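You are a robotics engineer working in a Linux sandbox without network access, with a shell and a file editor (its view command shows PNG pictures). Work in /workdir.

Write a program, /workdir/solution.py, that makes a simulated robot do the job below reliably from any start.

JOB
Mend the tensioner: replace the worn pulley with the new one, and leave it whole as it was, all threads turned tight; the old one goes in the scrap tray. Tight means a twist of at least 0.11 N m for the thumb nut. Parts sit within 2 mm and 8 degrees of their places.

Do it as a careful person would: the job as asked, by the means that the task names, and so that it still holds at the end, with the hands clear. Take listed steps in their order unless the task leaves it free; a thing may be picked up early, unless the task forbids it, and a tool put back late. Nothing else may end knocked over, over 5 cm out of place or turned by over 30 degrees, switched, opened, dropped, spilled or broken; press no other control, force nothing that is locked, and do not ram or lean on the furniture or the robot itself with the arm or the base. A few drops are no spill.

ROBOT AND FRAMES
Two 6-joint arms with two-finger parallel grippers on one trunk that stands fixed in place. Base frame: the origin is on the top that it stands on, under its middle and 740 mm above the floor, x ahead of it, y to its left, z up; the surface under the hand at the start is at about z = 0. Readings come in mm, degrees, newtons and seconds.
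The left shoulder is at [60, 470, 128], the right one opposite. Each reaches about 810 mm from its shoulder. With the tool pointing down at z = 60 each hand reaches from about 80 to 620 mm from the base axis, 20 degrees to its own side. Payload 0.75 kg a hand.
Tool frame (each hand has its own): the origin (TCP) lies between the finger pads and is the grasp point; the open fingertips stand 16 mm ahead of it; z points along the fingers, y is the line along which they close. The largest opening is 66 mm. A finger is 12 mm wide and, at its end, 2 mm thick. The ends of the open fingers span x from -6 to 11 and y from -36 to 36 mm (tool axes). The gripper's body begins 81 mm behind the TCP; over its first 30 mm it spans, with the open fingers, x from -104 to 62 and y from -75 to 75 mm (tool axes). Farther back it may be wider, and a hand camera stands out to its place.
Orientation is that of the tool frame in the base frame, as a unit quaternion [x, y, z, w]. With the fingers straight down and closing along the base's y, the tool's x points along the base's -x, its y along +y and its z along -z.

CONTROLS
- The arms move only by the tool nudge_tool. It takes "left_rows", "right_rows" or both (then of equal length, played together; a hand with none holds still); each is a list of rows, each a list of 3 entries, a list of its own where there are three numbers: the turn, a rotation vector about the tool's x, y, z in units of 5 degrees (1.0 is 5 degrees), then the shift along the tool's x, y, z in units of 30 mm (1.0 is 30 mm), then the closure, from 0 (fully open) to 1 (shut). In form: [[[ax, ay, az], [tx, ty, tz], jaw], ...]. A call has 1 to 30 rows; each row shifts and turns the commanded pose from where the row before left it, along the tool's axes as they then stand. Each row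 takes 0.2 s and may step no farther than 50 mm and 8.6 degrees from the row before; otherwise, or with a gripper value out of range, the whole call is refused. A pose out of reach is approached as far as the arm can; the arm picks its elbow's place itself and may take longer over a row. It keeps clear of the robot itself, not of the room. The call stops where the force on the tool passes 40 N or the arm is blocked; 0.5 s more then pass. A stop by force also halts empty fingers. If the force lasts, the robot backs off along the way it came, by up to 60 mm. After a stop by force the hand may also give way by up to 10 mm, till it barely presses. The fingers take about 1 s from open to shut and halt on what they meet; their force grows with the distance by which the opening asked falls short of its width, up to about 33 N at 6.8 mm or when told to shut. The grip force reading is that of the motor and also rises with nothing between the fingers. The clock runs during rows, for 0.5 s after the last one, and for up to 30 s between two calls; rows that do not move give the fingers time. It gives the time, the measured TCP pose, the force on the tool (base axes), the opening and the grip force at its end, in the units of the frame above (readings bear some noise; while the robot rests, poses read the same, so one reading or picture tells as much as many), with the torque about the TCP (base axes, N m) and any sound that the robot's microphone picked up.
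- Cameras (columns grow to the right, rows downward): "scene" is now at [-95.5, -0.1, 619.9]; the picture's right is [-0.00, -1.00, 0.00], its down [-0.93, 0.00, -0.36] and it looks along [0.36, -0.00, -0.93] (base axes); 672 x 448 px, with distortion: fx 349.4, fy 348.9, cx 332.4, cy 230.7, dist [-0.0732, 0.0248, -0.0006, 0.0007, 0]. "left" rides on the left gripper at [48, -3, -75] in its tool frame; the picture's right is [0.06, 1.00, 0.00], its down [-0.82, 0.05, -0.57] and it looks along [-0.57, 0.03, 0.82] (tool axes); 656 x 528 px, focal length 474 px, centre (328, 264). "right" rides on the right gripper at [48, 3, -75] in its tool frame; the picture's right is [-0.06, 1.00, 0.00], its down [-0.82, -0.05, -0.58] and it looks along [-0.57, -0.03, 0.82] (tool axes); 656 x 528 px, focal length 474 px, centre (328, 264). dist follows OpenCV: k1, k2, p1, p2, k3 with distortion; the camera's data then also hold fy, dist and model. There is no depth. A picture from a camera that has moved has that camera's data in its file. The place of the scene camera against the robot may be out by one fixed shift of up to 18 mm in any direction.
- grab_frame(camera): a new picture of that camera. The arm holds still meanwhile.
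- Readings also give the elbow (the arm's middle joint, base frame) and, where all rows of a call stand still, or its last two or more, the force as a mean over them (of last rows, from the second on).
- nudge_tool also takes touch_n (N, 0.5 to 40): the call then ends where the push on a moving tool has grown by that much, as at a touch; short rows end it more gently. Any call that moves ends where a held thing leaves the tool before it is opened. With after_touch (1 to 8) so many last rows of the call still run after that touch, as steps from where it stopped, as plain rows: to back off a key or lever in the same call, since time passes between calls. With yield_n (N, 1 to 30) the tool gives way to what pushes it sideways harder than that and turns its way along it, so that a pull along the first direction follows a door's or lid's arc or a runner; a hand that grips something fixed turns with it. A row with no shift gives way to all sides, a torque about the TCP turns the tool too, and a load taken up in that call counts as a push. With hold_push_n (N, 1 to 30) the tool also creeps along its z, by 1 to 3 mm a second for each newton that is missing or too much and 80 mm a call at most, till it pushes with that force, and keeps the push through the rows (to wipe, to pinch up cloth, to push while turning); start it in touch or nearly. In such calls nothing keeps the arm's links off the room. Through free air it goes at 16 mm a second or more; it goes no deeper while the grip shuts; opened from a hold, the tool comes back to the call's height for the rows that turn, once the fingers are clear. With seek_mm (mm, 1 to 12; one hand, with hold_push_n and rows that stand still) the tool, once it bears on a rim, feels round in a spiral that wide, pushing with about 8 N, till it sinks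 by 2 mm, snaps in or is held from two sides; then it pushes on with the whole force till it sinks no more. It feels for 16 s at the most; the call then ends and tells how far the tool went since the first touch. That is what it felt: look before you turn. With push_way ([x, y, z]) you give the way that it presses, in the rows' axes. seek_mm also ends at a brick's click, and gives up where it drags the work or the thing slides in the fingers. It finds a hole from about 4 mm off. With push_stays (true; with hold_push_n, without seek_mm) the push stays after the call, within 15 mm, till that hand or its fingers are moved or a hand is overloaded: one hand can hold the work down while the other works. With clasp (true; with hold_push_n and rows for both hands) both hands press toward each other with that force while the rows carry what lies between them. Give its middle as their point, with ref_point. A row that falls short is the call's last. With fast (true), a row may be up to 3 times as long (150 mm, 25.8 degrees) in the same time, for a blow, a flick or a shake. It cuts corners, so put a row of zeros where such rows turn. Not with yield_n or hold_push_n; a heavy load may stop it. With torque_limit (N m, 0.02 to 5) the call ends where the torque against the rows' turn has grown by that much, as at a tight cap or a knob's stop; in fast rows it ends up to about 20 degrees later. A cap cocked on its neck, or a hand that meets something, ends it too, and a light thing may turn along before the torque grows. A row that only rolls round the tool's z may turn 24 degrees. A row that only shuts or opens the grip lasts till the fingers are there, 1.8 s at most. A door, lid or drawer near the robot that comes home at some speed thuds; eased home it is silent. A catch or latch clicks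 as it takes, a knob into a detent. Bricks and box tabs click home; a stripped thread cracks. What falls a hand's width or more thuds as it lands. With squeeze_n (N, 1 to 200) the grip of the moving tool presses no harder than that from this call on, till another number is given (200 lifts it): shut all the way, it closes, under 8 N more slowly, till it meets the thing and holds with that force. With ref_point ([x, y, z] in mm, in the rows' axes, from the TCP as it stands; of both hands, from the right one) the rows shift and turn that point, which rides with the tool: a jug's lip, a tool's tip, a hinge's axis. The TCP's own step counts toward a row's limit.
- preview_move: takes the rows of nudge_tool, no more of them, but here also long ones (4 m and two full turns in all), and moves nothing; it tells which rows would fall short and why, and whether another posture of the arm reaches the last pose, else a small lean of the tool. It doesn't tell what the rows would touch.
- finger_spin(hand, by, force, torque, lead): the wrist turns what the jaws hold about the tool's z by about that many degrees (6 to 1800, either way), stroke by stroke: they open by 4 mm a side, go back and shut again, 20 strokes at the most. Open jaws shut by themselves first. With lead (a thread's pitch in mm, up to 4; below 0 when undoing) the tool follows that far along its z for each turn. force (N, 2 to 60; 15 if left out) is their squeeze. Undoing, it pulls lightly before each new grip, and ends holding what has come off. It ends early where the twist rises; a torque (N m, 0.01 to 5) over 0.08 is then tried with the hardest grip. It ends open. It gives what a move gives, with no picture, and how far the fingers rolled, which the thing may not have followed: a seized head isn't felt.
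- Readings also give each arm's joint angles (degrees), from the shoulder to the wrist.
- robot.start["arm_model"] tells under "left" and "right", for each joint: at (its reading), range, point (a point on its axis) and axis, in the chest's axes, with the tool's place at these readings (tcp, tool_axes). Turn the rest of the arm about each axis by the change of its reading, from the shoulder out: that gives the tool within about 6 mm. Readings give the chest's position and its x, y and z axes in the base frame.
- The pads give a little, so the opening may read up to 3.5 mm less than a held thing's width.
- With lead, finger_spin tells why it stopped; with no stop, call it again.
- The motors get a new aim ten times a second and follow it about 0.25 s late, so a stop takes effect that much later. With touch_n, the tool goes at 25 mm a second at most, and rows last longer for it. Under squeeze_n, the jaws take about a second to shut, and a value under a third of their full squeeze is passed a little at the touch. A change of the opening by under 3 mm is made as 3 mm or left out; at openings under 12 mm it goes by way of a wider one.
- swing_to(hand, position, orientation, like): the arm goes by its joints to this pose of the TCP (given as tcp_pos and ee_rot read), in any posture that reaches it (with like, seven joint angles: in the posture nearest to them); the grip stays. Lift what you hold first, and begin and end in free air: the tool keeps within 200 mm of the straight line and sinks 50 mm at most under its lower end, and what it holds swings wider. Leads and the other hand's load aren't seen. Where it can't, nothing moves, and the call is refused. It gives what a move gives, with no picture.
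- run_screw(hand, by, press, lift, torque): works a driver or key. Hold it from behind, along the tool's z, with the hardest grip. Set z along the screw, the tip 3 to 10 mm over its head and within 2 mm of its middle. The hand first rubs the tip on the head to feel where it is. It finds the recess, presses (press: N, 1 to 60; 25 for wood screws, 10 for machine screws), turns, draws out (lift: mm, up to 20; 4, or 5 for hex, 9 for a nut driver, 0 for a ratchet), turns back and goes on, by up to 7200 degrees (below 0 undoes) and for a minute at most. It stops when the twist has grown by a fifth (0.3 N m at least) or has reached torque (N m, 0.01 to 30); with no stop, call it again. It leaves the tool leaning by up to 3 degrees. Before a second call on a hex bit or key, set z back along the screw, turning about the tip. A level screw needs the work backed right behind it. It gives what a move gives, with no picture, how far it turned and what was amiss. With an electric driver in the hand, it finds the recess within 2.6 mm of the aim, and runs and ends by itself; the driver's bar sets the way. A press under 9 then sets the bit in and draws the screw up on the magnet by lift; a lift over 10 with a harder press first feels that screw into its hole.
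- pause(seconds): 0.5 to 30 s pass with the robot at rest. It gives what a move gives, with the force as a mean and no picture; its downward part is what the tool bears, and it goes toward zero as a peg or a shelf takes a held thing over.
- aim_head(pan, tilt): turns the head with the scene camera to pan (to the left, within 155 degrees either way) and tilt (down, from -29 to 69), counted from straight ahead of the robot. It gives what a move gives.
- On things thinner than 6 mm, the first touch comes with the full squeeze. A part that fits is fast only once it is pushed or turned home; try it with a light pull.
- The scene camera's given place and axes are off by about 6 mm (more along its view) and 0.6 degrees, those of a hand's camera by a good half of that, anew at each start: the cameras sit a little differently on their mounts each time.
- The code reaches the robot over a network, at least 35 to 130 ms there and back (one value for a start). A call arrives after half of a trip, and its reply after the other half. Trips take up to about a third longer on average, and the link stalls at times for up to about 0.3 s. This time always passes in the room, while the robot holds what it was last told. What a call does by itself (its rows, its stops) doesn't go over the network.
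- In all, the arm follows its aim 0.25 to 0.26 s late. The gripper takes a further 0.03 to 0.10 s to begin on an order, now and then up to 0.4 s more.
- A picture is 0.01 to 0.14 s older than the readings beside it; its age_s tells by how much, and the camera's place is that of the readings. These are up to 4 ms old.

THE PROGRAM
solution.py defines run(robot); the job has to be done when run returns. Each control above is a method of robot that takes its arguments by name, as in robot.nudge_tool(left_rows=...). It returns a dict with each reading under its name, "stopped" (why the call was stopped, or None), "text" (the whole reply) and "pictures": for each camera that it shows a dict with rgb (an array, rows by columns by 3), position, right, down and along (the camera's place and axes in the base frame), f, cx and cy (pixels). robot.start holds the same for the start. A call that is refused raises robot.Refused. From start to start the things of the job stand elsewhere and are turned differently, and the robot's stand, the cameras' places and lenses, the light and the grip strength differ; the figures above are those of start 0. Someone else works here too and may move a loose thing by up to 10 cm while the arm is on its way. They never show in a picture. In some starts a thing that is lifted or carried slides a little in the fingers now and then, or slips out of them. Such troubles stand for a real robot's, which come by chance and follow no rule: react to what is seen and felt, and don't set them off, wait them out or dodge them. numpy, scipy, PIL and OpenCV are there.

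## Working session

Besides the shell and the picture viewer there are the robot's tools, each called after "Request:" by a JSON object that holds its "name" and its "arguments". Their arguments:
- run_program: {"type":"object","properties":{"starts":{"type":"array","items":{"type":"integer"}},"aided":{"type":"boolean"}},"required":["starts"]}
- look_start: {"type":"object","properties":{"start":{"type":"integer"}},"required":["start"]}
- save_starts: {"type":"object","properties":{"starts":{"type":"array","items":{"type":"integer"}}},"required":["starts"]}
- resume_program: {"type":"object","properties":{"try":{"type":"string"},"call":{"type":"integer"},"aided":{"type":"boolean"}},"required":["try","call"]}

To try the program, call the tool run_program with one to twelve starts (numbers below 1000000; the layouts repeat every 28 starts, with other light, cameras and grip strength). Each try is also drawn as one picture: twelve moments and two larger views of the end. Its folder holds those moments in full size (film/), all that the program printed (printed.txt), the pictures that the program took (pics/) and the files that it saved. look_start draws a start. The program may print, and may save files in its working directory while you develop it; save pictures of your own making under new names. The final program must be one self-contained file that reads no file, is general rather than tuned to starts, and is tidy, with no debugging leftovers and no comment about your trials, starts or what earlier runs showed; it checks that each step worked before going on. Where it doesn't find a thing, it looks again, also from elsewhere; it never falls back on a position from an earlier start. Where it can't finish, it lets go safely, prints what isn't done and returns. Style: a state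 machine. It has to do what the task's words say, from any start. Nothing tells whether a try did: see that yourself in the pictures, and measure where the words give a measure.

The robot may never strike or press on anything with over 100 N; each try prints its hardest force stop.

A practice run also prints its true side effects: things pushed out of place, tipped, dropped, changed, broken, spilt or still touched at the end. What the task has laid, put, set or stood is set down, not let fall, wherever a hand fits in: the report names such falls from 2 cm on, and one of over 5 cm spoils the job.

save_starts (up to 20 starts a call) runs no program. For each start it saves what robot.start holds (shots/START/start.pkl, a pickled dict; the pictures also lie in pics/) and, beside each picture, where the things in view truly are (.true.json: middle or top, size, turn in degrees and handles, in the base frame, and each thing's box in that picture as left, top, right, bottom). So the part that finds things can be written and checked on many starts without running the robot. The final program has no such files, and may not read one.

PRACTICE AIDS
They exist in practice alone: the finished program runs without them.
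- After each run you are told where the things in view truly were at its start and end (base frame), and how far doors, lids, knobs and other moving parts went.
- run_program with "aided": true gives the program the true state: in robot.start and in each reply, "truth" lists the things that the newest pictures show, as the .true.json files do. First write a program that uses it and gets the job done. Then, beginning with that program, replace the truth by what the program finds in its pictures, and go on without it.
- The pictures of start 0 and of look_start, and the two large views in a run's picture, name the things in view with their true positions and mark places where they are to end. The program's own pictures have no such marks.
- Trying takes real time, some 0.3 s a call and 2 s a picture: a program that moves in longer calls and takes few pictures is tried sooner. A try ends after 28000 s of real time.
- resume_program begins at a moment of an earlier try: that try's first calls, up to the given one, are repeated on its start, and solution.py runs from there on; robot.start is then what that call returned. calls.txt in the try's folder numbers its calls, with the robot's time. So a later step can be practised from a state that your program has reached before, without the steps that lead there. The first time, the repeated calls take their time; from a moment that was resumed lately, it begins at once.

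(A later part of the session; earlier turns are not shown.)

Request:
{"name": "run_program", "arguments": {"starts": [0,7,25], "aided": true}}

```text
start 0: the program ran to its end; ended at 153 s after 98 calls; force stops 0; side effects: none; picture: runs/015_start0/film.png
truly, at the start (base frame, mm): tensioner arm middle [174.0, 110.0, 33.0], turned -97.0 degrees; pulley middle [138.0, 294.0, 21.0], turned -103.0 degrees; pulley middle [170.0, 76.0, 45.0], turned -97.0 degrees; cage side plate middle [174.0, 110.0, 55.0], turned -97.0 degrees; thumb nut middle [178.0, 144.0, 64.0], turned -97.0 degrees; thumb nut middle [170.0, 76.0, 64.0], turned -97.0 degrees; worn pulley middle [178.0, 144.0, 45.0], turned -97.0 degrees; scrap tray top [150.0, -110.0, 4.0], turned -79.0 degrees; orange t-shirt middle [303.0, -500.0, 30.0], its own corners (two of the hem, then the upper outer ends) [[226.0, -479.0, 2.0], [292.0, -529.0, 5.0], [291.0, -586.0, 1.0], [248.0, -411.0, 1.0]], the middle of its top edge [402.0, -525.0, 9.0], 18% lying open; spare part board middle [138.0, 294.0, 12.0], turned -103.0 degrees
truly, at the end (base frame, mm): tensioner arm middle [174.0, 110.0, 33.0], turned -97.0 degrees; pulley middle [138.0, 294.0, 21.0], turned -103.0 degrees; pulley middle [170.0, 76.0, 45.0], turned -97.0 degrees; cage side plate middle [174.0, 110.0, 55.0], turned -97.0 degrees; thumb nut middle [84.0, 139.0, 7.0], turned 179.0 degrees; scrap tray top [150.0, -110.0, 4.0], turned -79.0 degrees; spare part board middle [138.0, 294.0, 12.0], turned -103.0 degrees; orange t-shirt middle [303.0, -500.0, 30.0], its own corners (two of the hem, then the upper outer ends) [[226.0, -479.0, 2.0], [292.0, -529.0, 5.0], [291.0, -586.0, 1.0], [248.0, -411.0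, 1.0]], the middle of its top edge [402.0, -525.0, 9.0], 18% lying open; scrap tray middle [150.0, -110.0, 13.0], turned -79.0 degrees; tensioner leaflet middle [390.0, 45.0, 133.0], turned -93.0 degrees
ut True rise 4.27 yaw 0.0 [ 0.85 81.  ]
[98s c59 p13]   jaws (0, 18.0) 21.0 [-0.5  3.8 -1. ]
[102s c60 p13]   spin (-310.0,) {} None rolled -309.7 tq -0.05 open 20.3 [ 2.8 -0.5  0. ]
[104s c61 p13]   jaws (34,) 34.3 [ 0.2 -1.1  1.3]
[107s c63 p14]   sight [ 0.06 -0.01  0.03  0.04  0.05 -0.07] tensio:1.00/167 good p:0.90/121 side p:0.97/34 second:0.86/80
[107s c63 p14]   gauge second thumb nut True rise 5.13 yaw 0.0 [ 0.86 80.  ]
[107s c63 p14]   trim [ 0.6   0.41  0.98 -0.62  0.48  0.1 ]
[111s c66 p14]   jaws (0, 18.0) 21.0 [-0.9  5.6 -1.1]
[115s c67 p14]   spin (-310.0,) {} None rolled -309.6 tq -0.08 open 21.0 [1.3 1.5 4.3]
[116s c68 p14]   jaws (34,) 33.9 [-0.9  4.1 -0.1]
[120s c70 p15]   sight [-0.05  0.07  0.12  0.05  0.05  0.03] tensio:1.00/161 good p:0.90/125 side p:1.00/33 second:0.86/80
[120s c70 p15]   gauge second thumb nut True rise 6.01 yaw 0.0 [ 0.86 80.  ]
[120s c70 p15]   trim [ 1.16  0.48  1.06 -0.56 -0.06  0.17]
[123s c73 p15]   jaws (0, 18.0) 20.6 [-1.6  2.2  0.3]
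[127s c74 p15]   spin (-310.0,) {} None rolled -309.6 tq -0.05 open 20.3 [-0.1  1.  -0.1]
[128s c75 p15]   jaws (34,) 34.3 [-1.8  4.5 -0.9]
[131s c77 p16]   sight [ 0.16 -0.16  0.11 -0.01  0.05 -0.02] tensio:0.89/161 good p:0.97/78 worn p:0.50/2 side p:1.00/48 second:0.78/80
[131s c77 p16]   gauge second thumb nut True rise 5.98 yaw -0.0 [ 0.78 80.  ]
[131s c77 p16] STATE take_off second thumb nut left
[133s c80 p17]   sight [ 0.17 -0.27  0.08 -0.03  0.05  0.01] tensio:0.90/166 good p:1.00/105 worn p:1.00/3 side p:1.00/48 second:0.75/80
[133s c80 p17]   gauge second thumb nut True rise 5.85 yaw -0.0 [ 0.74 80.  ]
[135s c82 p18]   sight [-0.14  0.    0.21  0.03 -0.04 -0.01] tensio:0.90/161 good p:0.92/90 worn p:0.67/3 side p:1.00/49 second:0.76/80
[135s c82 p18]   gauge second thumb nut True rise 5.92 yaw -0.0 [ 0.74 80.  ]
[138s c84 p18]   jaws (0, 18.0) 21.0 [0.5 0.6 1.2]
[139s c86 p19]   sight [-0.02  0.05 -0.05 -0.02  0.01 -0.  ] second:0.83/64 tensio:0.89/151 good p:0.97/79 worn p:1.00/3 side p:1.00/46 held [-0.63 -1.32 11.58 -0.15 -0.55  0.27] grip [1.22 0.08 5.02] 0.6 F [-0.4  1.8 -3.9]
[141s c87 p19] STATE set_aside first thumb nut left
[149s c94 p20]   touch True 8.7->5.5 [-0.7  6.1  7.9]
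[151s c96 p20]   jaws (37.5,) 38.1 [-0.6  5.3 -1.4]
[153s c98 p21]   FAIL locate the first thumb nut is not where it was first :0.57/7
SET_ASIDE: the first thumb nut is not where it was
[153s c98 p21] STATE recover first thumb nut left
[153s c98 p21] STATE give_up first thumb nut left

start 7: the program ran to its end; ended at 156 s after 100 calls; force stops 0; side effects: none; picture: runs/015_start7/film.png
truly, at the start (base frame, mm): tensioner arm middle [101.0, 101.0, 33.0], turned -89.0 degrees; pulley middle [152.0, 317.0, 21.0], turned -113.0 degrees; pulley middle [102.0, 67.0, 45.0], turned -89.0 degrees; cage side plate middle [101.0, 101.0, 55.0], turned -89.0 degrees; thumb nut middle [100.0, 135.0, 64.0], turned -89.0 degrees; thumb nut middle [102.0, 67.0, 64.0], turned -89.0 degrees; worn pulley middle [100.0, 135.0, 45.0], turned -89.0 degrees; scrap tray top [137.0, -104.0, 4.0], turned -87.0 degrees; orange t-shirt middle [303.0, -450.0, 30.0], its own corners (two of the hem, then the upper outer ends) [[226.0, -429.0, 2.0], [292.0, -479.0, 5.0], [291.0, -536.0, 1.0], [248.0, -361.0, 1.0]], the middle of its top edge [402.0, -475.0, 9.0], 18% lying open; spare part board middle [152.0, 317.0, 12.0], turned -113.0 degrees
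truly, at the end (base frame, mm): tensioner arm middle [101.0, 101.0, 33.0], turned -89.0 degrees; pulley middle [152.0, 317.0, 21.0], turned -113.0 degrees; pulley middle [102.0, 67.0, 45.0], turned -89.0 degrees; cage side plate middle [101.0, 101.0, 55.0], turned -89.0 degrees; thumb nut middle [100.0, 135.0, 64.0], turned -89.0 degrees; thumb nut middle [-1.0, 168.0, 7.0], turned -173.0 degrees; worn pulley middle [100.0, 135.0, 45.0], turned -89.0 degrees; scrap tray top [137.0, -104.0, 4.0], turned -87.0 degrees; orange t-shirt middle [303.0, -450.0, 30.0], its own corners (two of the hem, then the upper outer ends) [[226.0, -429.0, 2.0], [292.0, -479.0, 5.0], [291.0, -536.0, 1.0], [248.0, -361.0, 1.0]], the middle of its top edge [402.0, -475.0, 9.0], 18% lying open; spare part board middle [152.0, 317.0, 12.0], turned -113.0 degrees; scrap tray middle [137.0, -104.0, 13.0], turned -87.0 degrees; tensioner leaflet middle [380.0, 60.0, 133.0], turned -78.0 degrees
0. ]
[105s c61 p13]   jaws (34,) 34.2 [-0.7  1.  -1.3]
[109s c63 p14]   sight [ 0.01  0.01 -0.03 -0.   -0.06 -0.02] tensio:0.97/163 good p:0.98/119 worn p:0.79/38 side p:0.95/56 first :0.89/53 second:0.91/80
[109s c63 p14]   gauge second thumb nut True rise 5.12 yaw 0.0 [ 0.9 80. ]
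[109s c63 p14]   trim [-0.75  0.96  0.61 -0.51  0.77 -0.09]
[112s c66 p14]   jaws (0, 18.0) 20.7 [ 0.5  4.8 -0.1]
[116s c67 p14]   spin (-310.0,) {} None rolled -309.9 tq -0.02 open 20.3 [0.3 0.8 1.6]
[117s c68 p14]   jaws (34,) 34.3 [-1.5  3.6 -1.3]
[121s c70 p15]   sight [ 0.15  0.01 -0.06 -0.02 -0.   -0.06] tensio:0.96/163 good p:0.98/121 worn p:0.87/38 side p:0.96/52 first :0.89/47 second:0.94/80
[121s c70 p15]   gauge second thumb nut True rise 5.96 yaw 0.0 [ 0.93 80.  ]
[121s c70 p15]   trim [-0.17  1.19  1.16 -0.43  0.28 -0.01]
[122s c71 p15]   trim [-0.13  0.86  1.22 -0.49  0.2  -0.21]
[123s c72 p15]   trim [ 0.32 -1.46  1.59 -0.58  0.25 -0.15]
[127s c75 p15]   jaws (0, 18.0) 21.1 [-0.6 -1.7  0.6]
[130s c76 p15]   spin (-310.0,) {} None rolled -310.2 tq 0.03 open 21.1 [0.2 0.9 0.3]
[132s c77 p15]   jaws (34,) 34.2 [ 1.  -1.2  0.8]
[134s c79 p16]   sight [ 0.2  -0.25  0.12  0.07  0.02  0.  ] tensio:0.86/140 good p:0.97/79 side p:1.00/32 second:0.82/80
[134s c79 p16]   gauge second thumb nut True rise 6.20 yaw 0.0 [ 0.82 80.  ]
[134s c79 p16] STATE take_off second thumb nut left
[136s c82 p17]   sight [ 0.05 -0.04 -0.14  0.01 -0.05 -0.04] tensio:0.92/145 good p:1.00/110 side p:1.00/30 second:0.85/80
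[136s c82 p17]   gauge second thumb nut True rise 5.92 yaw 0.0 [ 0.85 80.  ]
[138s c84 p18]   sight [-0.24  0.34  0.12  0.1   0.05  0.02] tensio:0.85/147 good p:0.99/88 side p:1.00/33 second:0.89/80
[138s c84 p18]   gauge second thumb nut True rise 6.07 yaw 0.0 [ 0.89 80.  ]
[138s c84 p18]   trim [-0.2  -1.37 -1.05 -0.49  0.15 -0.01]
[142s c87 p18]   jaws (0, 18.0) 20.4 [-0.9  0.1  0.5]
[144s c89 p19]   sight [-0.24  0.06  0.11 -0.01 -0.02 -0.05] second:0.82/62 tensio:0.88/104 good p:0.99/67 side p:1.00/29 held [ 0.54 -0.49 14.5   0.15  0.1   0.18] grip [2.5  0.02 4.94] 0.4 F [ 0.4 -2.  -3.9]
[145s c90 p19] STATE set_aside first thumb nut left
[153s c96 p20]   touch True 7.3->5.5 [1.5 2.5 8.2]
[155s c98 p20]   jaws (37.5,) 37.4 [ 0.   0.  -1.5]
[156s c100 p21]   FAIL locate the first thumb nut is not where it was first :0.00/2
SET_ASIDE: the first thumb nut is not where it was
[156s c100 p21] STATE recover first thumb nut left
[156s c100 p21] STATE give_up first thumb nut left

start 25: the program ran to its end; ended at 163 s after 101 calls; force stops 0; side effects: none; picture: runs/015_start25/film.png
truly, at the start (base frame, mm): tensioner arm middle [147.0, -79.0, 33.0], turned -50.0 degrees; pulley middle [63.0, 133.0, 21.0], turned -65.0 degrees; pulley middle [169.0, -106.0, 45.0], turned -50.0 degrees; cage side plate middle [147.0, -79.0, 55.0], turned -50.0 degrees; thumb nut middle [125.0, -53.0, 64.0], turned -50.0 degrees; thumb nut middle [169.0, -106.0, 64.0], turned -50.0 degrees; worn pulley middle [125.0, -53.0, 45.0], turned -50.0 degrees; scrap tray top [157.0, -283.0, 4.0], turned -71.0 degrees; orange t-shirt middle [304.0, -600.0, 30.0], its own corners (two of the hem, then the upper outer ends) [[226.0, -579.0, 2.0], [292.0, -629.0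, 5.0], [291.0, -686.0, 1.0], [248.0, -511.0, 1.0]], the middle of its top edge [402.0, -625.0, 9.0], 18% lying open; scrap tray middle [157.0, -283.0, 13.0], turned -71.0 degrees
truly, at the end (base frame, mm): tensioner arm middle [147.0, -80.0, 33.0], turned -51.0 degrees; pulley middle [63.0, 133.0, 21.0], turned -65.0 degrees; pulley middle [169.0, -106.0, 45.0], turned -51.0 degrees; cage side plate middle [147.0, -80.0, 55.0], turned -51.0 degrees; thumb nut middle [125.0, -53.0, 64.0], turned -51.0 degrees; thumb nut middle [191.0, 22.0, 7.0], turned -95.0 degrees; worn pulley middle [125.0, -53.0, 45.0], turned -51.0 degrees; scrap tray top [157.0, -283.0, 4.0], turned -71.0 degrees; spare part board middle [63.0, 133.0, 12.0], turned -65.0 degrees; tensioner leaflet middle [381.0, -8.0, 133.0], turned -95.0 degrees; scrap tray middle [157.0, -283.0, 13.0], turned -71.0 degrees
  jaws (34,) 34.4 [0.8 1.1 0.7]
[114s c64 p14]   sight [-0.09  0.16  0.14 -0.04  0.05 -0.  ] tensio:1.00/146 good p:1.00/76 worn p:0.86/14 side p:0.94/54 second:0.79/80
[114s c64 p14]   gauge second thumb nut True rise 5.23 yaw 0.0 [ 0.8 80. ]
[114s c64 p14]   trim [ 0.42 -1.29  0.55  0.16  0.3  -0.12]
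[117s c67 p14]   jaws (0, 18.0) 21.1 [0.1 1.9 2. ]
[121s c68 p14]   spin (-310.0,) {} None rolled -309.8 tq -0.03 open 20.9 [ 1.5 -0.8  5. ]
[123s c69 p14]   jaws (34,) 33.7 [-0.1  0.9  1.1]
[127s c71 p15]   sight [ 0.01  0.05 -0.06  0.04  0.03  0.01] tensio:1.00/145 good p:1.00/73 worn p:0.83/12 side p:0.98/54 second:0.85/80
[127s c71 p15]   gauge second thumb nut True rise 6.02 yaw 0.0 [ 0.85 80.  ]
[127s c71 p15]   trim [ 0.09 -1.19  1.59  0.18  0.45 -0.06]
[128s c72 p15]   trim [ 1.07  0.75  1.48  0.53 -0.11 -0.37]
[129s c73 p15]   trim [-0.3   0.76  1.65  0.59  0.14 -0.21]
[132s c76 p15]   jaws (0, 18.0) 20.9 [-0.6 -1.9  0.1]
[137s c77 p15]   spin (-310.0,) {} None rolled -309.4 tq -0.02 open 20.6 [1.3 0.7 0.9]
[138s c78 p15]   jaws (34,) 33.6 [0.1 0.4 0.4]
[140s c80 p16]   sight [-0.12  0.05 -0.17  0.02 -0.11  0.04] tensio:0.86/196 good p:0.96/119 side p:1.00/32 second:0.96/80
[140s c80 p16]   gauge second thumb nut True rise 6.29 yaw -0.0 [ 0.95 80.  ]
[140s c80 p16] STATE take_off second thumb nut right
[143s c83 p17]   sight [ 0.11  0.07 -0.12  0.12 -0.03  0.03] tensio:0.89/223 good p:0.99/132 worn p:0.48/21 side p:1.00/40 second:0.81/80
[143s c83 p17]   gauge second thumb nut True rise 6.22 yaw -0.0 [ 0.81 80.  ]
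[145s c85 p18]   sight [-0.13 -0.01  0.3   0.06 -0.09 -0.02] tensio:0.85/201 good p:0.97/126 worn p:0.62/8 side p:0.97/33 second:0.88/80
[145s c85 p18]   gauge second thumb nut True rise 6.27 yaw -0.0 [ 0.88 80.  ]
[145s c85 p18]   trim [-0.01 -0.96 -1.28  0.17  0.05 -0.1 ]
[148s c88 p18]   jaws (0, 18.0) 20.9 [0.  2.1 2.6]
[150s c90 p19]   sight [ 0.09 -0.18 -0.03 -0.06  0.1   0.05] second:0.97/63 tensio:0.88/197 good p:1.00/114 worn p:0.33/6 side p:1.00/33 held [-0.26 -0.45  9.76 -0.61  0.39  0.26] grip [ 2.34 -0.04  5.7 ] 0.2 F [-1.  -1.8 -4.7]
[151s c91 p19] STATE set_aside first thumb nut right
[159s c97 p20]   touch True 6.7->5.1 [ 1.1  3.2 10.1]
[161s c99 p20]   jaws (37.5,) 37.9 [-1.5 -3.   0. ]
[163s c101 p21]   FAIL locate the first thumb nut is not where it was first :0.13/39
SET_ASIDE: the first thumb nut is not where it was
[163s c101 p21] STATE recover first thumb nut right
[163s c101 p21] STATE give_up first thumb nut right
```

```bash
cd /workdir; ls -la dev dev/src; wc -l dev/src/*.py
```

```text
dev:
total 136
drwxr-xr-x 3 agent agent 4096 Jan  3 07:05 .
drwxr-xr-x 8 agent agent 4096 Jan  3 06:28 ..
-rw-r--r-- 1 agent agent  256 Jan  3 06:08 E0.npy
-rw-r--r-- 1 agent agent 1055 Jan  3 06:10 G.pkl
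-rw-r--r-- 1 agent agent 1262 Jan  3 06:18 an5.py
-rw-r--r-- 1 agent agent  565 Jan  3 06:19 an6.py
-rw-r--r-- 1 agent agent  993 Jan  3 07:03 an7.py
-rw-r--r-- 1 agent agent 2597 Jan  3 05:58 base0.py
-rwxr-xr-x 1 agent agent  236 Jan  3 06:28 build.sh
-rw-r--r-- 1 agent agent 4407 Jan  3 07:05 dbg.py
-rw-r--r-- 1 agent agent 1935 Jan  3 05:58 e1.py
-rw-r--r-- 1 agent agent  882 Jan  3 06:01 e2.py
-rw-r--r-- 1 agent agent 1143 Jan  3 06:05 e3.py
-rw-r--r-- 1 agent agent  988 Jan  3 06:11 e4.py
-rw-r--r-- 1 agent agent  495 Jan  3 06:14 e5.py
-rw-r--r-- 1 agent agent 1213 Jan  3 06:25 e6.py
-rw-r--r-- 1 agent agent  898 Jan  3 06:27 e7.py
-rw-r--r-- 1 agent agent 2109 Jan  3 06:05 fing.py
-rw-r--r-- 1 agent agent 3699 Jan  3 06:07 fing2.py
-rw-r--r-- 1 agent agent 1817 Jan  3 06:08 geo1.py
-rw-r--r-- 1 agent agent 1716 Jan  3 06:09 geo2.py
-rw-r--r-- 1 agent agent 1925 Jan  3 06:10 geo3.py
-rw-r--r-- 1 agent agent 1093 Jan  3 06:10 kin.py
-rw-r--r-- 1 agent agent 1264 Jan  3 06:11 kin2.py
-rw-r--r-- 1 agent agent 1089 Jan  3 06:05 ld.py
-rw-r--r-- 1 agent agent 2628 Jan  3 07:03 ringfit.py
-rw-r--r-- 1 agent agent 1475 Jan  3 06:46 show.py
drwxr-xr-x 2 agent agent 4096 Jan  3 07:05 src
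-rw-r--r-- 1 agent agent 1128 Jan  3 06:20 t_scene.py
-rw-r--r-- 1 agent agent 1752 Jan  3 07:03 vlib.py
-rw-r--r-- 1 agent agent 1022 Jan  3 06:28 x1.py
-rw-r--r-- 1 agent agent 2660 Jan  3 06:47 x2.py
-rw-r--r-- 1 agent agent  592 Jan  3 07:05 x3.py

dev/src:
total 88
drwxr-xr-x 2 agent agent  4096 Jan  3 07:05 .
drwxr-xr-x 3 agent agent  4096 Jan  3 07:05 ..
-rw-r--r-- 1 agent agent  2149 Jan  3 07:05 a_geom.py
-rw-r--r-- 1 agent agent  5967 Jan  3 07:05 b_shapes.py
-rw-r--r-- 1 agent agent 10859 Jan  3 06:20 c_view.py
-rw-r--r-- 1 agent agent  4832 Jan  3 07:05 d_scene.py
-rw-r--r-- 1 agent agent 14571 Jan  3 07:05 e_arm.py
-rw-r--r-- 1 agent agent 12732 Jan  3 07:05 f_work.py
-rw-r--r-- 1 agent agent 14359 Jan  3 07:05 g_job.py
   83 dev/src/a_geom.py
  154 dev/src/b_shapes.py
  200 dev/src/c_view.py
   93 dev/src/d_scene.py
  306 dev/src/e_arm.py
  255 dev/src/f_work.py
  354 dev/src/g_job.py
 1445 total
```

```bash
cd /workdir/dev; cat src/a_geom.py src/b_shapes.py
```

```text
"""Mends the tensioner: swaps its worn pulley for the spare one.

The scene camera tells roughly where things stand.  Each hand camera then
fits edge models of the parts to its pictures, which gives the true pose of
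the fingertips against the work; the arm's own readings only bridge the way
from one picture to the next.  Lengths are in mm, angles in degrees.
"""
from collections import Counter
from enum import Enum, auto

import cv2
import numpy as np
from scipy.spatial.transform import Rotation


# ------------------------------------------------------------------ poses

def turn(vector):
    """Rotation matrix of a rotation vector given in degrees."""
    return cv2.Rodrigues(np.radians(np.asarray(vector, float)))[0]


def turn_of(matrix):
    return Rotation.from_matrix(matrix).as_rotvec(degrees=True)


def pose(rotation=np.eye(3), place=(0, 0, 0)):
    result = np.eye(4)
    result[:3, :3] = rotation
    result[:3, 3] = place
    return result


def shift(x=0.0, y=0.0, z=0.0):
    return pose(place=(x, y, z))


def upright(place, yaw):
    return pose(turn([0, 0, yaw]), place)


def downward(place, yaw):
    """Hand pose with the fingers down and the camera looking toward yaw."""
    return pose(turn([0, 0, yaw]) @ np.diag([-1.0, 1.0, -1.0]), place)


def inverse(frame):
    return np.linalg.inv(frame)


def apply(frame, points):
    return np.asarray(points, float) @ frame[:3, :3].T + frame[:3, 3]


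def bearing(vector):
    return float(np.degrees(np.arctan2(vector[1], vector[0])))


def heading(yaw):
    return np.array([np.cos(np.radians(yaw)), np.sin(np.radians(yaw)), 0.0])


def wrap(angle, period=360.0):
    return (angle + period / 2) % period - period / 2


def length(vector):
    return float(np.linalg.norm(vector))


def tilt(frame):
    return float(np.degrees(np.arccos(min(abs(frame[2, 2]), 1))))


def nudged(frame, twist):
    """The frame shifted by twist[:3] and turned about its origin by twist[3:]."""
    return pose(turn(twist[3:]) @ frame[:3, :3], frame[:3, 3] + twist[:3])


def twist_between(start, end):
    return np.r_[end[:3, 3] - start[:3, 3], turn_of(end[:3, :3] @ start[:3, :3].T)]


# ------------------------------------------------------------ part models

STUD_X = 34.0
STUD_TOP = 66.0

# Weights on red, green and blue that are higher inside an edge than outside.
BRIGHT = np.array([1.0, 1.0, 1.0]) / 3
DARK = -BRIGHT
RED = np.array([0.7, -0.7, 0.0])
GREEN = np.array([-1.0, 0.5, 0.25])
BLUE = np.array([-0.7, 0.0, 0.7])
BROWN = np.array([1.2, -1.2, 0.0])
BRASS = np.array([0.3, 0.6, -1.1])
ANY = np.zeros(3)

ALWAYS, FAR, NEAR = 0, -1, 1    # an edge counts always, or by the side its wall is on


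def ring(radius, x=0.0, y=0.0, count=None):
    angle = np.linspace(0, 2 * np.pi, count or int(12 + 4 * np.mean(radius)), endpoint=False)
    return np.c_[x + radius * np.cos(angle), y + radius * np.sin(angle)]


def disc(radius, x=0.0, y=0.0):
    return lambda p: np.hypot(p[..., 0] - x, p[..., 1] - y) - radius


def slab(half_x, half_y, x=0.0, y=0.0):
    return lambda p: np.maximum(abs(p[..., 0] - x) - half_x, abs(p[..., 1] - y) - half_y)


def stadium(half_x, radius):
    return lambda p: np.hypot(np.maximum(abs(p[..., 0]) - half_x, 0), p[..., 1]) - radius


class Shape:
    """A part as the cameras see it: edge samples, and prisms that hide what is behind.

    The origin is the middle of its underside.  It looks the same after a turn
    by its period; a round part has none.
    """

    def __init__(self, width, height, reach=None, period=0):
        self.width, self.height, self.period = width, height, period
        self.reach = reach or width / 2
        self.points, self.tangents, self.weights = (np.zeros((0, 3)) for _ in range(3))
        self.sides = np.zeros(0)
        self.prisms = []

    def footprint(self, points):
        """Distance from the rectangle that the part takes up on the table."""
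        return slab(max(np.sqrt(self.reach ** 2 - self.width ** 2 / 4), self.width / 2), self.width / 2)(points)

    def edge(self, points, tangents, z, weights, side=ALWAYS):
        count = len(points)
        tangents = tangents / np.linalg.norm(tangents, axis=1, keepdims=True)
        self.points = np.r_[self.points, np.c_[points, np.full(count, z)]]
        self.tangents = np.r_[self.tangents, np.c_[tangents, np.zeros(count)]]
        self.weights = np.r_[self.weights, np.tile(weights, (count, 1))]
        self.sides = np.r_[self.sides, np.full(count, side)]
        return self

    def loop(self, outline, *rest):
        """A closed outline with the material on its left."""
        return self.edge(outline, np.roll(outline, -1, 0) - np.roll(outline, 1, 0), *rest)

    def hole(self, outline, *rest):
        return self.loop(outline[::-1], *rest)

    def box(self, half_x, half_y, y, spacing, *rest, corner=2.0):
        corners = np.array([[-1, -1], [1, -1], [1, 1], [-1, 1]]) * [half_x, half_y] + [0, y]
        for start, end in zip(corners, np.roll(corners, -1, 0)):
            span = length(end - start)
            along = np.linspace(corner, span - corner, int(span / spacing) + 2)[:, None] / span
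            self.edge(start + along * (end - start), np.tile(end - start, (len(along), 1)), *rest)
        return self

    def prism(self, distance, bottom, top):
        self.prisms.append((distance, bottom, top))
        return self


def pulley_shape(flank, colour):
    """Twelve teeth; flank holds the radii from a tooth's tip to the next root."""
    def radius(angle):
        return np.interp(abs(wrap(angle - 15, 30)), np.linspace(0, 15, len(flank)), flank)

    def distance(p):
        return np.hypot(p[..., 0], p[..., 1]) - radius(np.degrees(np.arctan2(p[..., 1], p[..., 0])))

    shape = Shape(54, 8, 27, 60).prism(distance, 2.8, 4.8).prism(disc(12), 0, 8)
    shape.loop(ring(radius(np.arange(144) * 2.5), count=144), 4.7, colour)
    for x, y in ring(15.5, count=6):
        shape.hole(ring(2.55, x, y, 12), 4.7, colour)
    return shape.hole(ring(9.08), 8, colour).hole(ring(3.32), 8, BRIGHT)


def tensioner_shape():
    shape = Shape(84, 22, 95, 360).prism(slab(85, 42), 0, 20.5).prism(slab(58, 11, 5), 22, 38)
    shape.box(84.86, 41.8, 0, 2.5, 20.7, GREEN, FAR)
    shape.box(31.1, 5.57, -33, 1.5, 22.2, BRIGHT, corner=1.0)
    shape.prism(disc(10.2, 70, 16), 22, 49).loop(ring(9.93, 70, 16), 49, DARK, FAR)
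    for x in (-STUD_X, STUD_X):
        shape.prism(disc(3, x), 41, STUD_TOP - 1).loop(ring(7.85, x), 40.7, BRIGHT)
        shape.loop(ring(2.03, x), STUD_TOP, ANY).loop(ring(3, x), STUD_TOP - 1, ANY, FAR)
    return shape.loop(ring(4.5, 70, 16), 52, BRIGHT)


def plate_shape():
    end = ring(12.1, count=48)[np.arange(-12, 13)] + [STUD_X, 0]
    side = np.c_[np.linspace(STUD_X, -STUD_X, 36)[1:-1], np.full(34, 12.1)]
    shape = Shape(24, 4, 46, 180).prism(stadium(STUD_X, 12), 0, 4)
    shape.loop(np.r_[end, side, -end, -side], 4, ANY)
    for x in (-STUD_X, STUD_X):
        shape.hole(ring(3.42, x), 4, ANY)
    return shape


def nut_shape():
    shape = Shape(21.5, 13).prism(disc(10.7), 4.5, 12.6)
    shape.loop(ring(10.85), 12.55, DARK, FAR).loop(ring(10.8), 4.5, DARK, NEAR)
    return shape.hole(ring(3.28), 13.05, BRIGHT)


def cover_shape():
    shape = Shape(20, 4).prism(disc(9.8), 0.6, 3.5)
    shape.loop(ring(9.84), 3.5, BRASS, FAR).loop(ring(9.75), 0.6, BRASS, NEAR)
    return shape.hole(ring(3.6), 3.9, BRASS, FAR)


def tray_shape():
    shape = Shape(100, 25, 82, 180).prism(lambda p: abs(slab(62, 47)(p)) - 3, 0, 24)
    return shape.box(65, 50, 0, 2.5, 24.5, BRASS, FAR, corner=16)


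TENSIONER = tensioner_shape()
BOARD = Shape(110, 8, 78, 90).prism(slab(55, 55), 0, 8).prism(disc(6), 8, 23)
TRAY = tray_shape()
PULLEY = pulley_shape([27.33, 27.06, 26.01, 24.04, 22.17, 21.25, 20.98], RED)
WORN_PULLEY = pulley_shape([26.3, 25.3, 23.18, 21.73, 21.03, 20.72, 20.63], BROWN)
PLATE = plate_shape()
NUT = nut_shape()
COVER = cover_shape()


class Body:
    def __init__(self, name, shape, frame=None):
        self.name, self.shape, self.frame = name, shape, frame

    @property
    def place(self):
        return self.frame[:3, 3]
```

```bash
cd /workdir/dev; cat src/g_job.py
```

```text
# ---------------------------------------------------------------- the job

THREAD = 6.0        # a thumb nut is free after this many turns, of 1 mm each
STROKE = 310.0      # the wrist's roll for one grip of a nut
TWIST = 0.2         # N m with which the nuts are tightened
SQUEEZE = 18.0      # N
PATIENCE = 8        # troubles that are put up with for any one part


class State(Enum):
    SURVEY = auto()
    CHOOSE = auto()
    UNSCREW = auto()
    TAKE_OFF = auto()
    SET_ASIDE = auto()
    SCRAP = auto()
    PICK_UP = auto()
    MOUNT = auto()
    SCREW_DOWN = auto()
    TIGHTEN = auto()
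    INSPECT = auto()
    RECOVER = auto()
    SEARCH = auto()
    GIVE_UP = auto()
    DONE = auto()


class Job(Workbench):
    """The state machine: each state is the method of its name and returns the next state."""

    def __init__(self, robot):
        super().__init__(robot)
        self.arm, self.part, self.missing = self.left, None, None
        self.troubles = Counter()

    def run(self):
        state = State.SURVEY
        while state is not State.DONE:
            try:
                state = getattr(self, state.name.lower())()
            except Trouble as trouble:
                print(f"{state.name}: {trouble}")
                if isinstance(trouble, Missing):
                    self.missing = trouble.body
                self.troubles[self.part] += 1
                state = State.RECOVER if self.troubles[self.part] <= PATIENCE else State.GIVE_UP

    def open_tasks(self):
        """What is left to do, in order: each part with the state that brings it to its place."""
        stack = [self.cover, self.plate, *self.nuts]
        tasks = [(part, State.SET_ASIDE) for part in stack[::-1] if part.mounted and self.worn.mounted]
        if not self.worn.scrapped:
            tasks.append((self.worn, State.SCRAP))
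        for part in (self.spare, *stack):
            seated = part.tight if part.shape is NUT else part.rise < 1.2
            if self.worn.mounted or not (part.mounted and seated):
                tasks.append((part, State.MOUNT))
        return tasks

    def farthest(self, arm):
        """The longest reach that the part in hand asks of that arm."""
        goal = self.tray.frame if self.part is self.worn else self.seat(self.part)
        return max(arm.distance_to(self.part.place), arm.distance_to(goal[:3, 3]))

    def engage(self, arm):
        """Makes this the working arm, with the other one out of its way."""
        self.rest(self.right if arm is self.left else self.left)
        self.arm = arm
        if not arm.calibrated:
            self.calibrate(arm)

    # ---- states

    def survey(self):
        for arm in self.arms:
            arm.relax()
        self.map_table()
        self.spare.frame = self.board.frame @ shift(z=17)
        return State.CHOOSE

    def choose(self):
        tasks = self.open_tasks()
        if not tasks:
            return State.INSPECT
        self.part, goal = tasks[0]
        if self.arm.held:
            return goal
        self.assembly()
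        self.engage(min(self.arms, key=lambda arm: self.farthest(arm) - 25 * (arm is self.arm)))
        if not self.part.mounted:
            return State.PICK_UP
        if self.part.shape is NUT and goal is State.MOUNT:
            return State.SCREW_DOWN
        return State.UNSCREW if self.part.threaded else State.TAKE_OFF

    def unscrew(self):
        arm, nut = self.arm, self.part
        self.come_to_nut(-STROKE / 2)
        idle = 0
        while idle < 3:
            before = nut.rise
            self.grip_nut(SQUEEZE if before > 0.5 and not idle else 200)
            arm.spin(-STROKE)
            nut.tight = False
            nut.rise = min(before + STROKE / 360, THREAD)
            last = before + STROKE / 360 > THREAD + 0.3
            self.release_nut(0 if last else -STROKE / 2)
            if last and nut.rise > THREAD - 0.6:
                nut.threaded = False
                return State.TAKE_OFF
            if last:
                break
            idle = idle + 1 if nut.rise < before + 0.3 else 0
        nut.threaded = nut.rise < THREAD - 1.5
        raise Trouble(f"the {nut.name} does not rise")

    def take_off(self):
        arm, part = self.arm, self.part
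        self.grasp(lambda doubt: self.gauge_part(self.sight(arm, doubt)))
        start = part.rise
        arm.move(shift(z=7) @ arm.frame, pace=5, free=False)
        if self.height_over_seat() < start + 1.5:
            arm.move(shift(z=9) @ arm.frame, pace=5, free=False)
        self.sight(arm)
        if self.height_over_seat() < start + 1.5:
            self.let_go(mounted=True)
            part.threaded = part.shape is NUT
            raise Trouble(f"the {part.name} does not come off")
        arm.move(self.hand_at_seat(STUD_TOP + 10 - part.seat[2, 3]), pace=7, free=False)
        if part.place[2] < STUD_TOP + 2:
            raise Trouble(f"the {part.name} sticks on its stud")
        return State.CHOOSE

    def set_aside(self):
        arm, part = self.arm, self.part
        places, costs = self.free_places(arm, part)
        place = places[self.best_hand(arm, part, [place @ inverse(arm.grip) for place in places], costs)]
        self.travel(arm, shift(z=22) @ place @ inverse(arm.grip))
        self.view_from(arm)
        self.set_down(place)
        return State.CHOOSE

    def scrap(self):
        arm, part, tray = self.arm, self.part, self.tray
        turned = bearing(inverse(arm.grip)[:, 1])
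        yaws = range(0, 360, 15)
        places = [upright((0, 0, 4), yaw - turned) for yaw in yaws]
        place = places[self.best_hand(arm, part, [tray.frame @ place @ inverse(arm.grip) for place in places],
                                      [2.5 * heading(yaw)[1] ** 2 for yaw in yaws])]
        self.travel(arm, self.above(tray.frame @ place @ inverse(arm.grip)))
        self.locate(self.view_from(arm), tray)
        arm.move(shift(z=36) @ tray.frame @ place @ inverse(arm.grip))
        self.locate(self.view_from(arm), tray)
        view = self.set_down(tray.frame @ place, 70)
        self.locate(view, tray)
        part.scrapped = slab(40, 25)(apply(inverse(tray.frame), part.place)) < 0
        return State.CHOOSE

    def pick_up(self):
        arm, part = self.arm, self.part
        self.grasp(lambda doubt: self.locate(arm.view(), part))
        arm.move(shift(z=14) @ arm.frame, pace=7, free=False)
        self.view_from(arm)
        return State.CHOOSE

    def mount(self):
        arm, part = self.arm, self.part
        top, bottom = STUD_TOP - part.seat[2, 3], THREAD if part.shape is NUT else 0
        yaws, part.yaw = (0, 180) if part is self.plate else range(0, 360, 15), 0
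        hands = [self.seat(part, bottom) @ upright((0, 0, 0), yaw) @ inverse(arm.grip) for yaw in yaws]
        part.yaw = yaws[self.best_hand(arm, part, hands)]
        self.travel(arm, self.hand_at_seat(top + 16))
        self.sight(arm)
        if not arm.sure or tilt(self.hand_at_seat(top)) > 25 + self.pitch():
            self.troubles[part] += 1
            return State.SET_ASIDE if self.troubles[part] <= PATIENCE else State.GIVE_UP
        for attempt in range(7):
            arm.move(self.hand_at_seat(top + 4), pace=6, free=False)
            self.sight(arm)
            aside = shift(*0.6 * (attempt > 2) * heading(90 * attempt))
            arm.align(aside @ self.hand_at_seat(top + 2.5), [0.5, 0.5, 1.8, 1.5, 1.5, 0.7 if part is self.plate else 5])
            arm.move(aside @ self.hand_at_seat(top - 5), pace=3, free=False)
            if self.height_over_seat() > top - 2:
                arm.touch_down(3)
            self.sight(arm)
            if self.height_over_seat() < top - 1.8 and length((part.place - self.seat(part)[:3, 3])[:2]) < 1.5:
                break
        else:
            raise Trouble(f"the {part.name} does not go over its stud")
        if self.height_over_seat() > bottom + 1:
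            arm.move(self.hand_at_seat(bottom), pace=5, free=False)
            arm.touch_down(5)
        self.let_go(mounted=True)
        self.gauge_part(self.sight(arm), top)
        if part.rise > bottom + 1.2:
            raise Trouble(f"the {part.name} stands {part.rise - bottom:.1f} mm too high")
        return State.CHOOSE

    def screw_down(self):
        arm, nut = self.arm, self.part
        self.come_to_nut(STROKE / 2)
        idle = 0
        while nut.rise > 0.6:
            before = nut.rise
            angle = min(STROKE, (before - 0.3) * 360)
            self.grip_nut(10)
            if before > THREAD - 0.6:
                arm.touch_down(2)
            arm.spin(angle, torque_limit=TWIST)
            nut.rise = before - angle / 360
            self.release_nut(STROKE / 2)
            nut.threaded = nut.rise < THREAD - 0.6
            idle = idle + 1 if nut.rise > before - 0.2 else 0
            if idle > 3:
                raise Trouble(f"the {nut.name} does not run down")
        return State.TIGHTEN

    def tighten(self):
        arm, nut = self.arm, self.part
        self.grip_nut(SQUEEZE)
        nut.tight = True
        self.release_nut(0)
        return State.CHOOSE

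    def inspect(self):
        for arm in self.arms:
            self.rest(arm)
        return State.DONE

    def recover(self):
        return State.GIVE_UP

    def search(self):
        return State.GIVE_UP

    def give_up(self):
        return State.DONE

    # ---- steps that the states share

    def hand_at_seat(self, rise):
        return self.seat(self.part, rise) @ inverse(self.arm.grip)

    def height_over_seat(self):
        return self.part.place[2] - self.part.seat[2, 3]

    def gauge_part(self, view, span=2):
        if not self.gauge(view, self.part, span):
            raise Missing(self.part)

    def pitch(self):
        """How far the hand has to lean for the longest reach with this part."""
        return np.degrees(np.arcsin(np.clip((self.farthest(self.arm) - 540) / 216, 0, 0.55)))

    def grips(self):
        """The hand poses, in the part's axes, in which it can be held."""
        shape = self.part.shape
        step = {0: 15, 60: 30, 180: 180}[shape.period]
        height, ahead = {NUT: (4.5, 2.0), COVER: (1.4, 3.7), PLATE: (1.3, 3.7)}.get(shape, (1.6, 3.7))
        lean = pose(turn([0, -self.pitch(), 0])) @ shift(x=-ahead)
        return [downward((0, 0, height), yaw) @ lean for yaw in range(0, 360, step)]

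    def grasp(self, look):
        """Takes hold of the part, looking at it anew at each stage of the way down."""
        arm, part = self.arm, self.part
        arm.widen(part.shape.width + 16)
        if not part.mounted:
            self.look_from_above(part.place, lambda: look(12))
        for _ in range(4):
            grips = self.grips()
            grip = grips[self.best_hand(arm, part, [part.frame @ grip for grip in grips])]
            hover = max(STUD_TOP + 10 - part.place[2] if part.mounted else 0, 20)
            planned = part.frame
            if length((arm.frame - planned)[:2, 3]) < 40 and not part.mounted:
                arm.move(shift(z=hover) @ part.frame @ grip)
            else:
                self.travel(arm, shift(z=hover) @ part.frame @ grip)
            look(3)
            if length(twist_between(planned, part.frame)) < 4:
                break
        arm.move(shift(z=1.5) @ part.frame @ grip, pace=8, free=False)
        look(3)
        arm.align(part.frame @ grip, [1.2, 1.2, 0.9 if part.shape.height < 5 else 1.3, 1.5, 1.5, 2.5])
        arm.set_jaws(0, SQUEEZE)
        if not -3.5 < arm.opening - part.shape.width < 1.5:
            arm.set_jaws(part.shape.width + 16)
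            raise Trouble(f"the fingers missed the {part.name}")
        part.mounted = False
        arm.held, arm.grip = part, inverse(arm.frame) @ part.frame
        arm.grip[1, 3] = 0

    def look_from_above(self, place, look):
        arm = self.arm
        ahead = arm.bearing_to(place)
        hands = [downward((*place[:2], max(CARRY - 15, place[2] + 50)), ahead + turned)
                 @ pose(turn([0, -self.pitch(), 0])) @ shift(x=15) for turned in range(-150, 151, 30)]
        self.travel(arm, hands[self.best_hand(arm, self.part, hands)])
        return look()

    def let_go(self, mounted=False):
        arm, part = self.arm, self.part
        arm.held = None
        part.mounted, part.rise = mounted, max(self.height_over_seat(), 0) if mounted else 0
        arm.set_jaws(min(part.shape.width + 16, 63))

    def set_down(self, place, retreat=35):
        """Lowers the held part until it rests, lets go, and looks at how it lies."""
        arm, part = self.arm, self.part
        arm.move(shift(z=2) @ place @ inverse(arm.grip), pace=8, free=False)
        if not arm.touch_down(14):
            raise Trouble(f"the {part.name} finds nothing to rest on")
        self.let_go()
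        part.frame = upright(part.place, bearing(part.frame[:, 0]))
        arm.move(shift(z=retreat) @ arm.frame, pace=16)
        view = arm.view()
        self.locate(view, part)
        return view

    def hand_on_nut(self, roll, lift=0):
        place = self.seat(self.part)[:3, 3]
        return downward(place + [0, 0, 4.5 + lift], self.arm.bearing_to(place) + roll)

    def come_to_nut(self, roll):
        arm = self.arm
        arm.widen(38)
        if length((arm.frame - self.hand_on_nut(roll))[:3, 3]) > 4 or tilt(arm.frame) > 4:
            for _ in range(4):
                self.travel(arm, self.hand_on_nut(roll, 22))
                self.gauge_part(self.sight(arm), THREAD)
                if length((arm.frame - self.hand_on_nut(roll))[:2, 3]) < 4:
                    break
            arm.move(self.hand_on_nut(roll), pace=8, free=False)
        else:
            arm.spin(arm.roll(arm.frame) - roll)
        self.gauge_part(self.sight(arm))

    def grip_nut(self, force):
        arm = self.arm
        arm.align(self.hand_on_nut(arm.roll(arm.frame)), [1, 1, 2, 1.5, 1.5, 10])
        arm.set_jaws(0, force)
        if abs(arm.opening - 20.5) > 2:
            arm.set_jaws(38)
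            raise Trouble(f"the fingers missed the {self.part.name}")

    def release_nut(self, roll):
        """Opens, rolls back for the next stroke and measures the nut's height."""
        arm = self.arm
        arm.set_jaws(34)
        arm.spin(arm.roll(arm.frame) - roll)
        self.gauge_part(self.sight(arm))


def run(robot):
    Job(robot).run()
```

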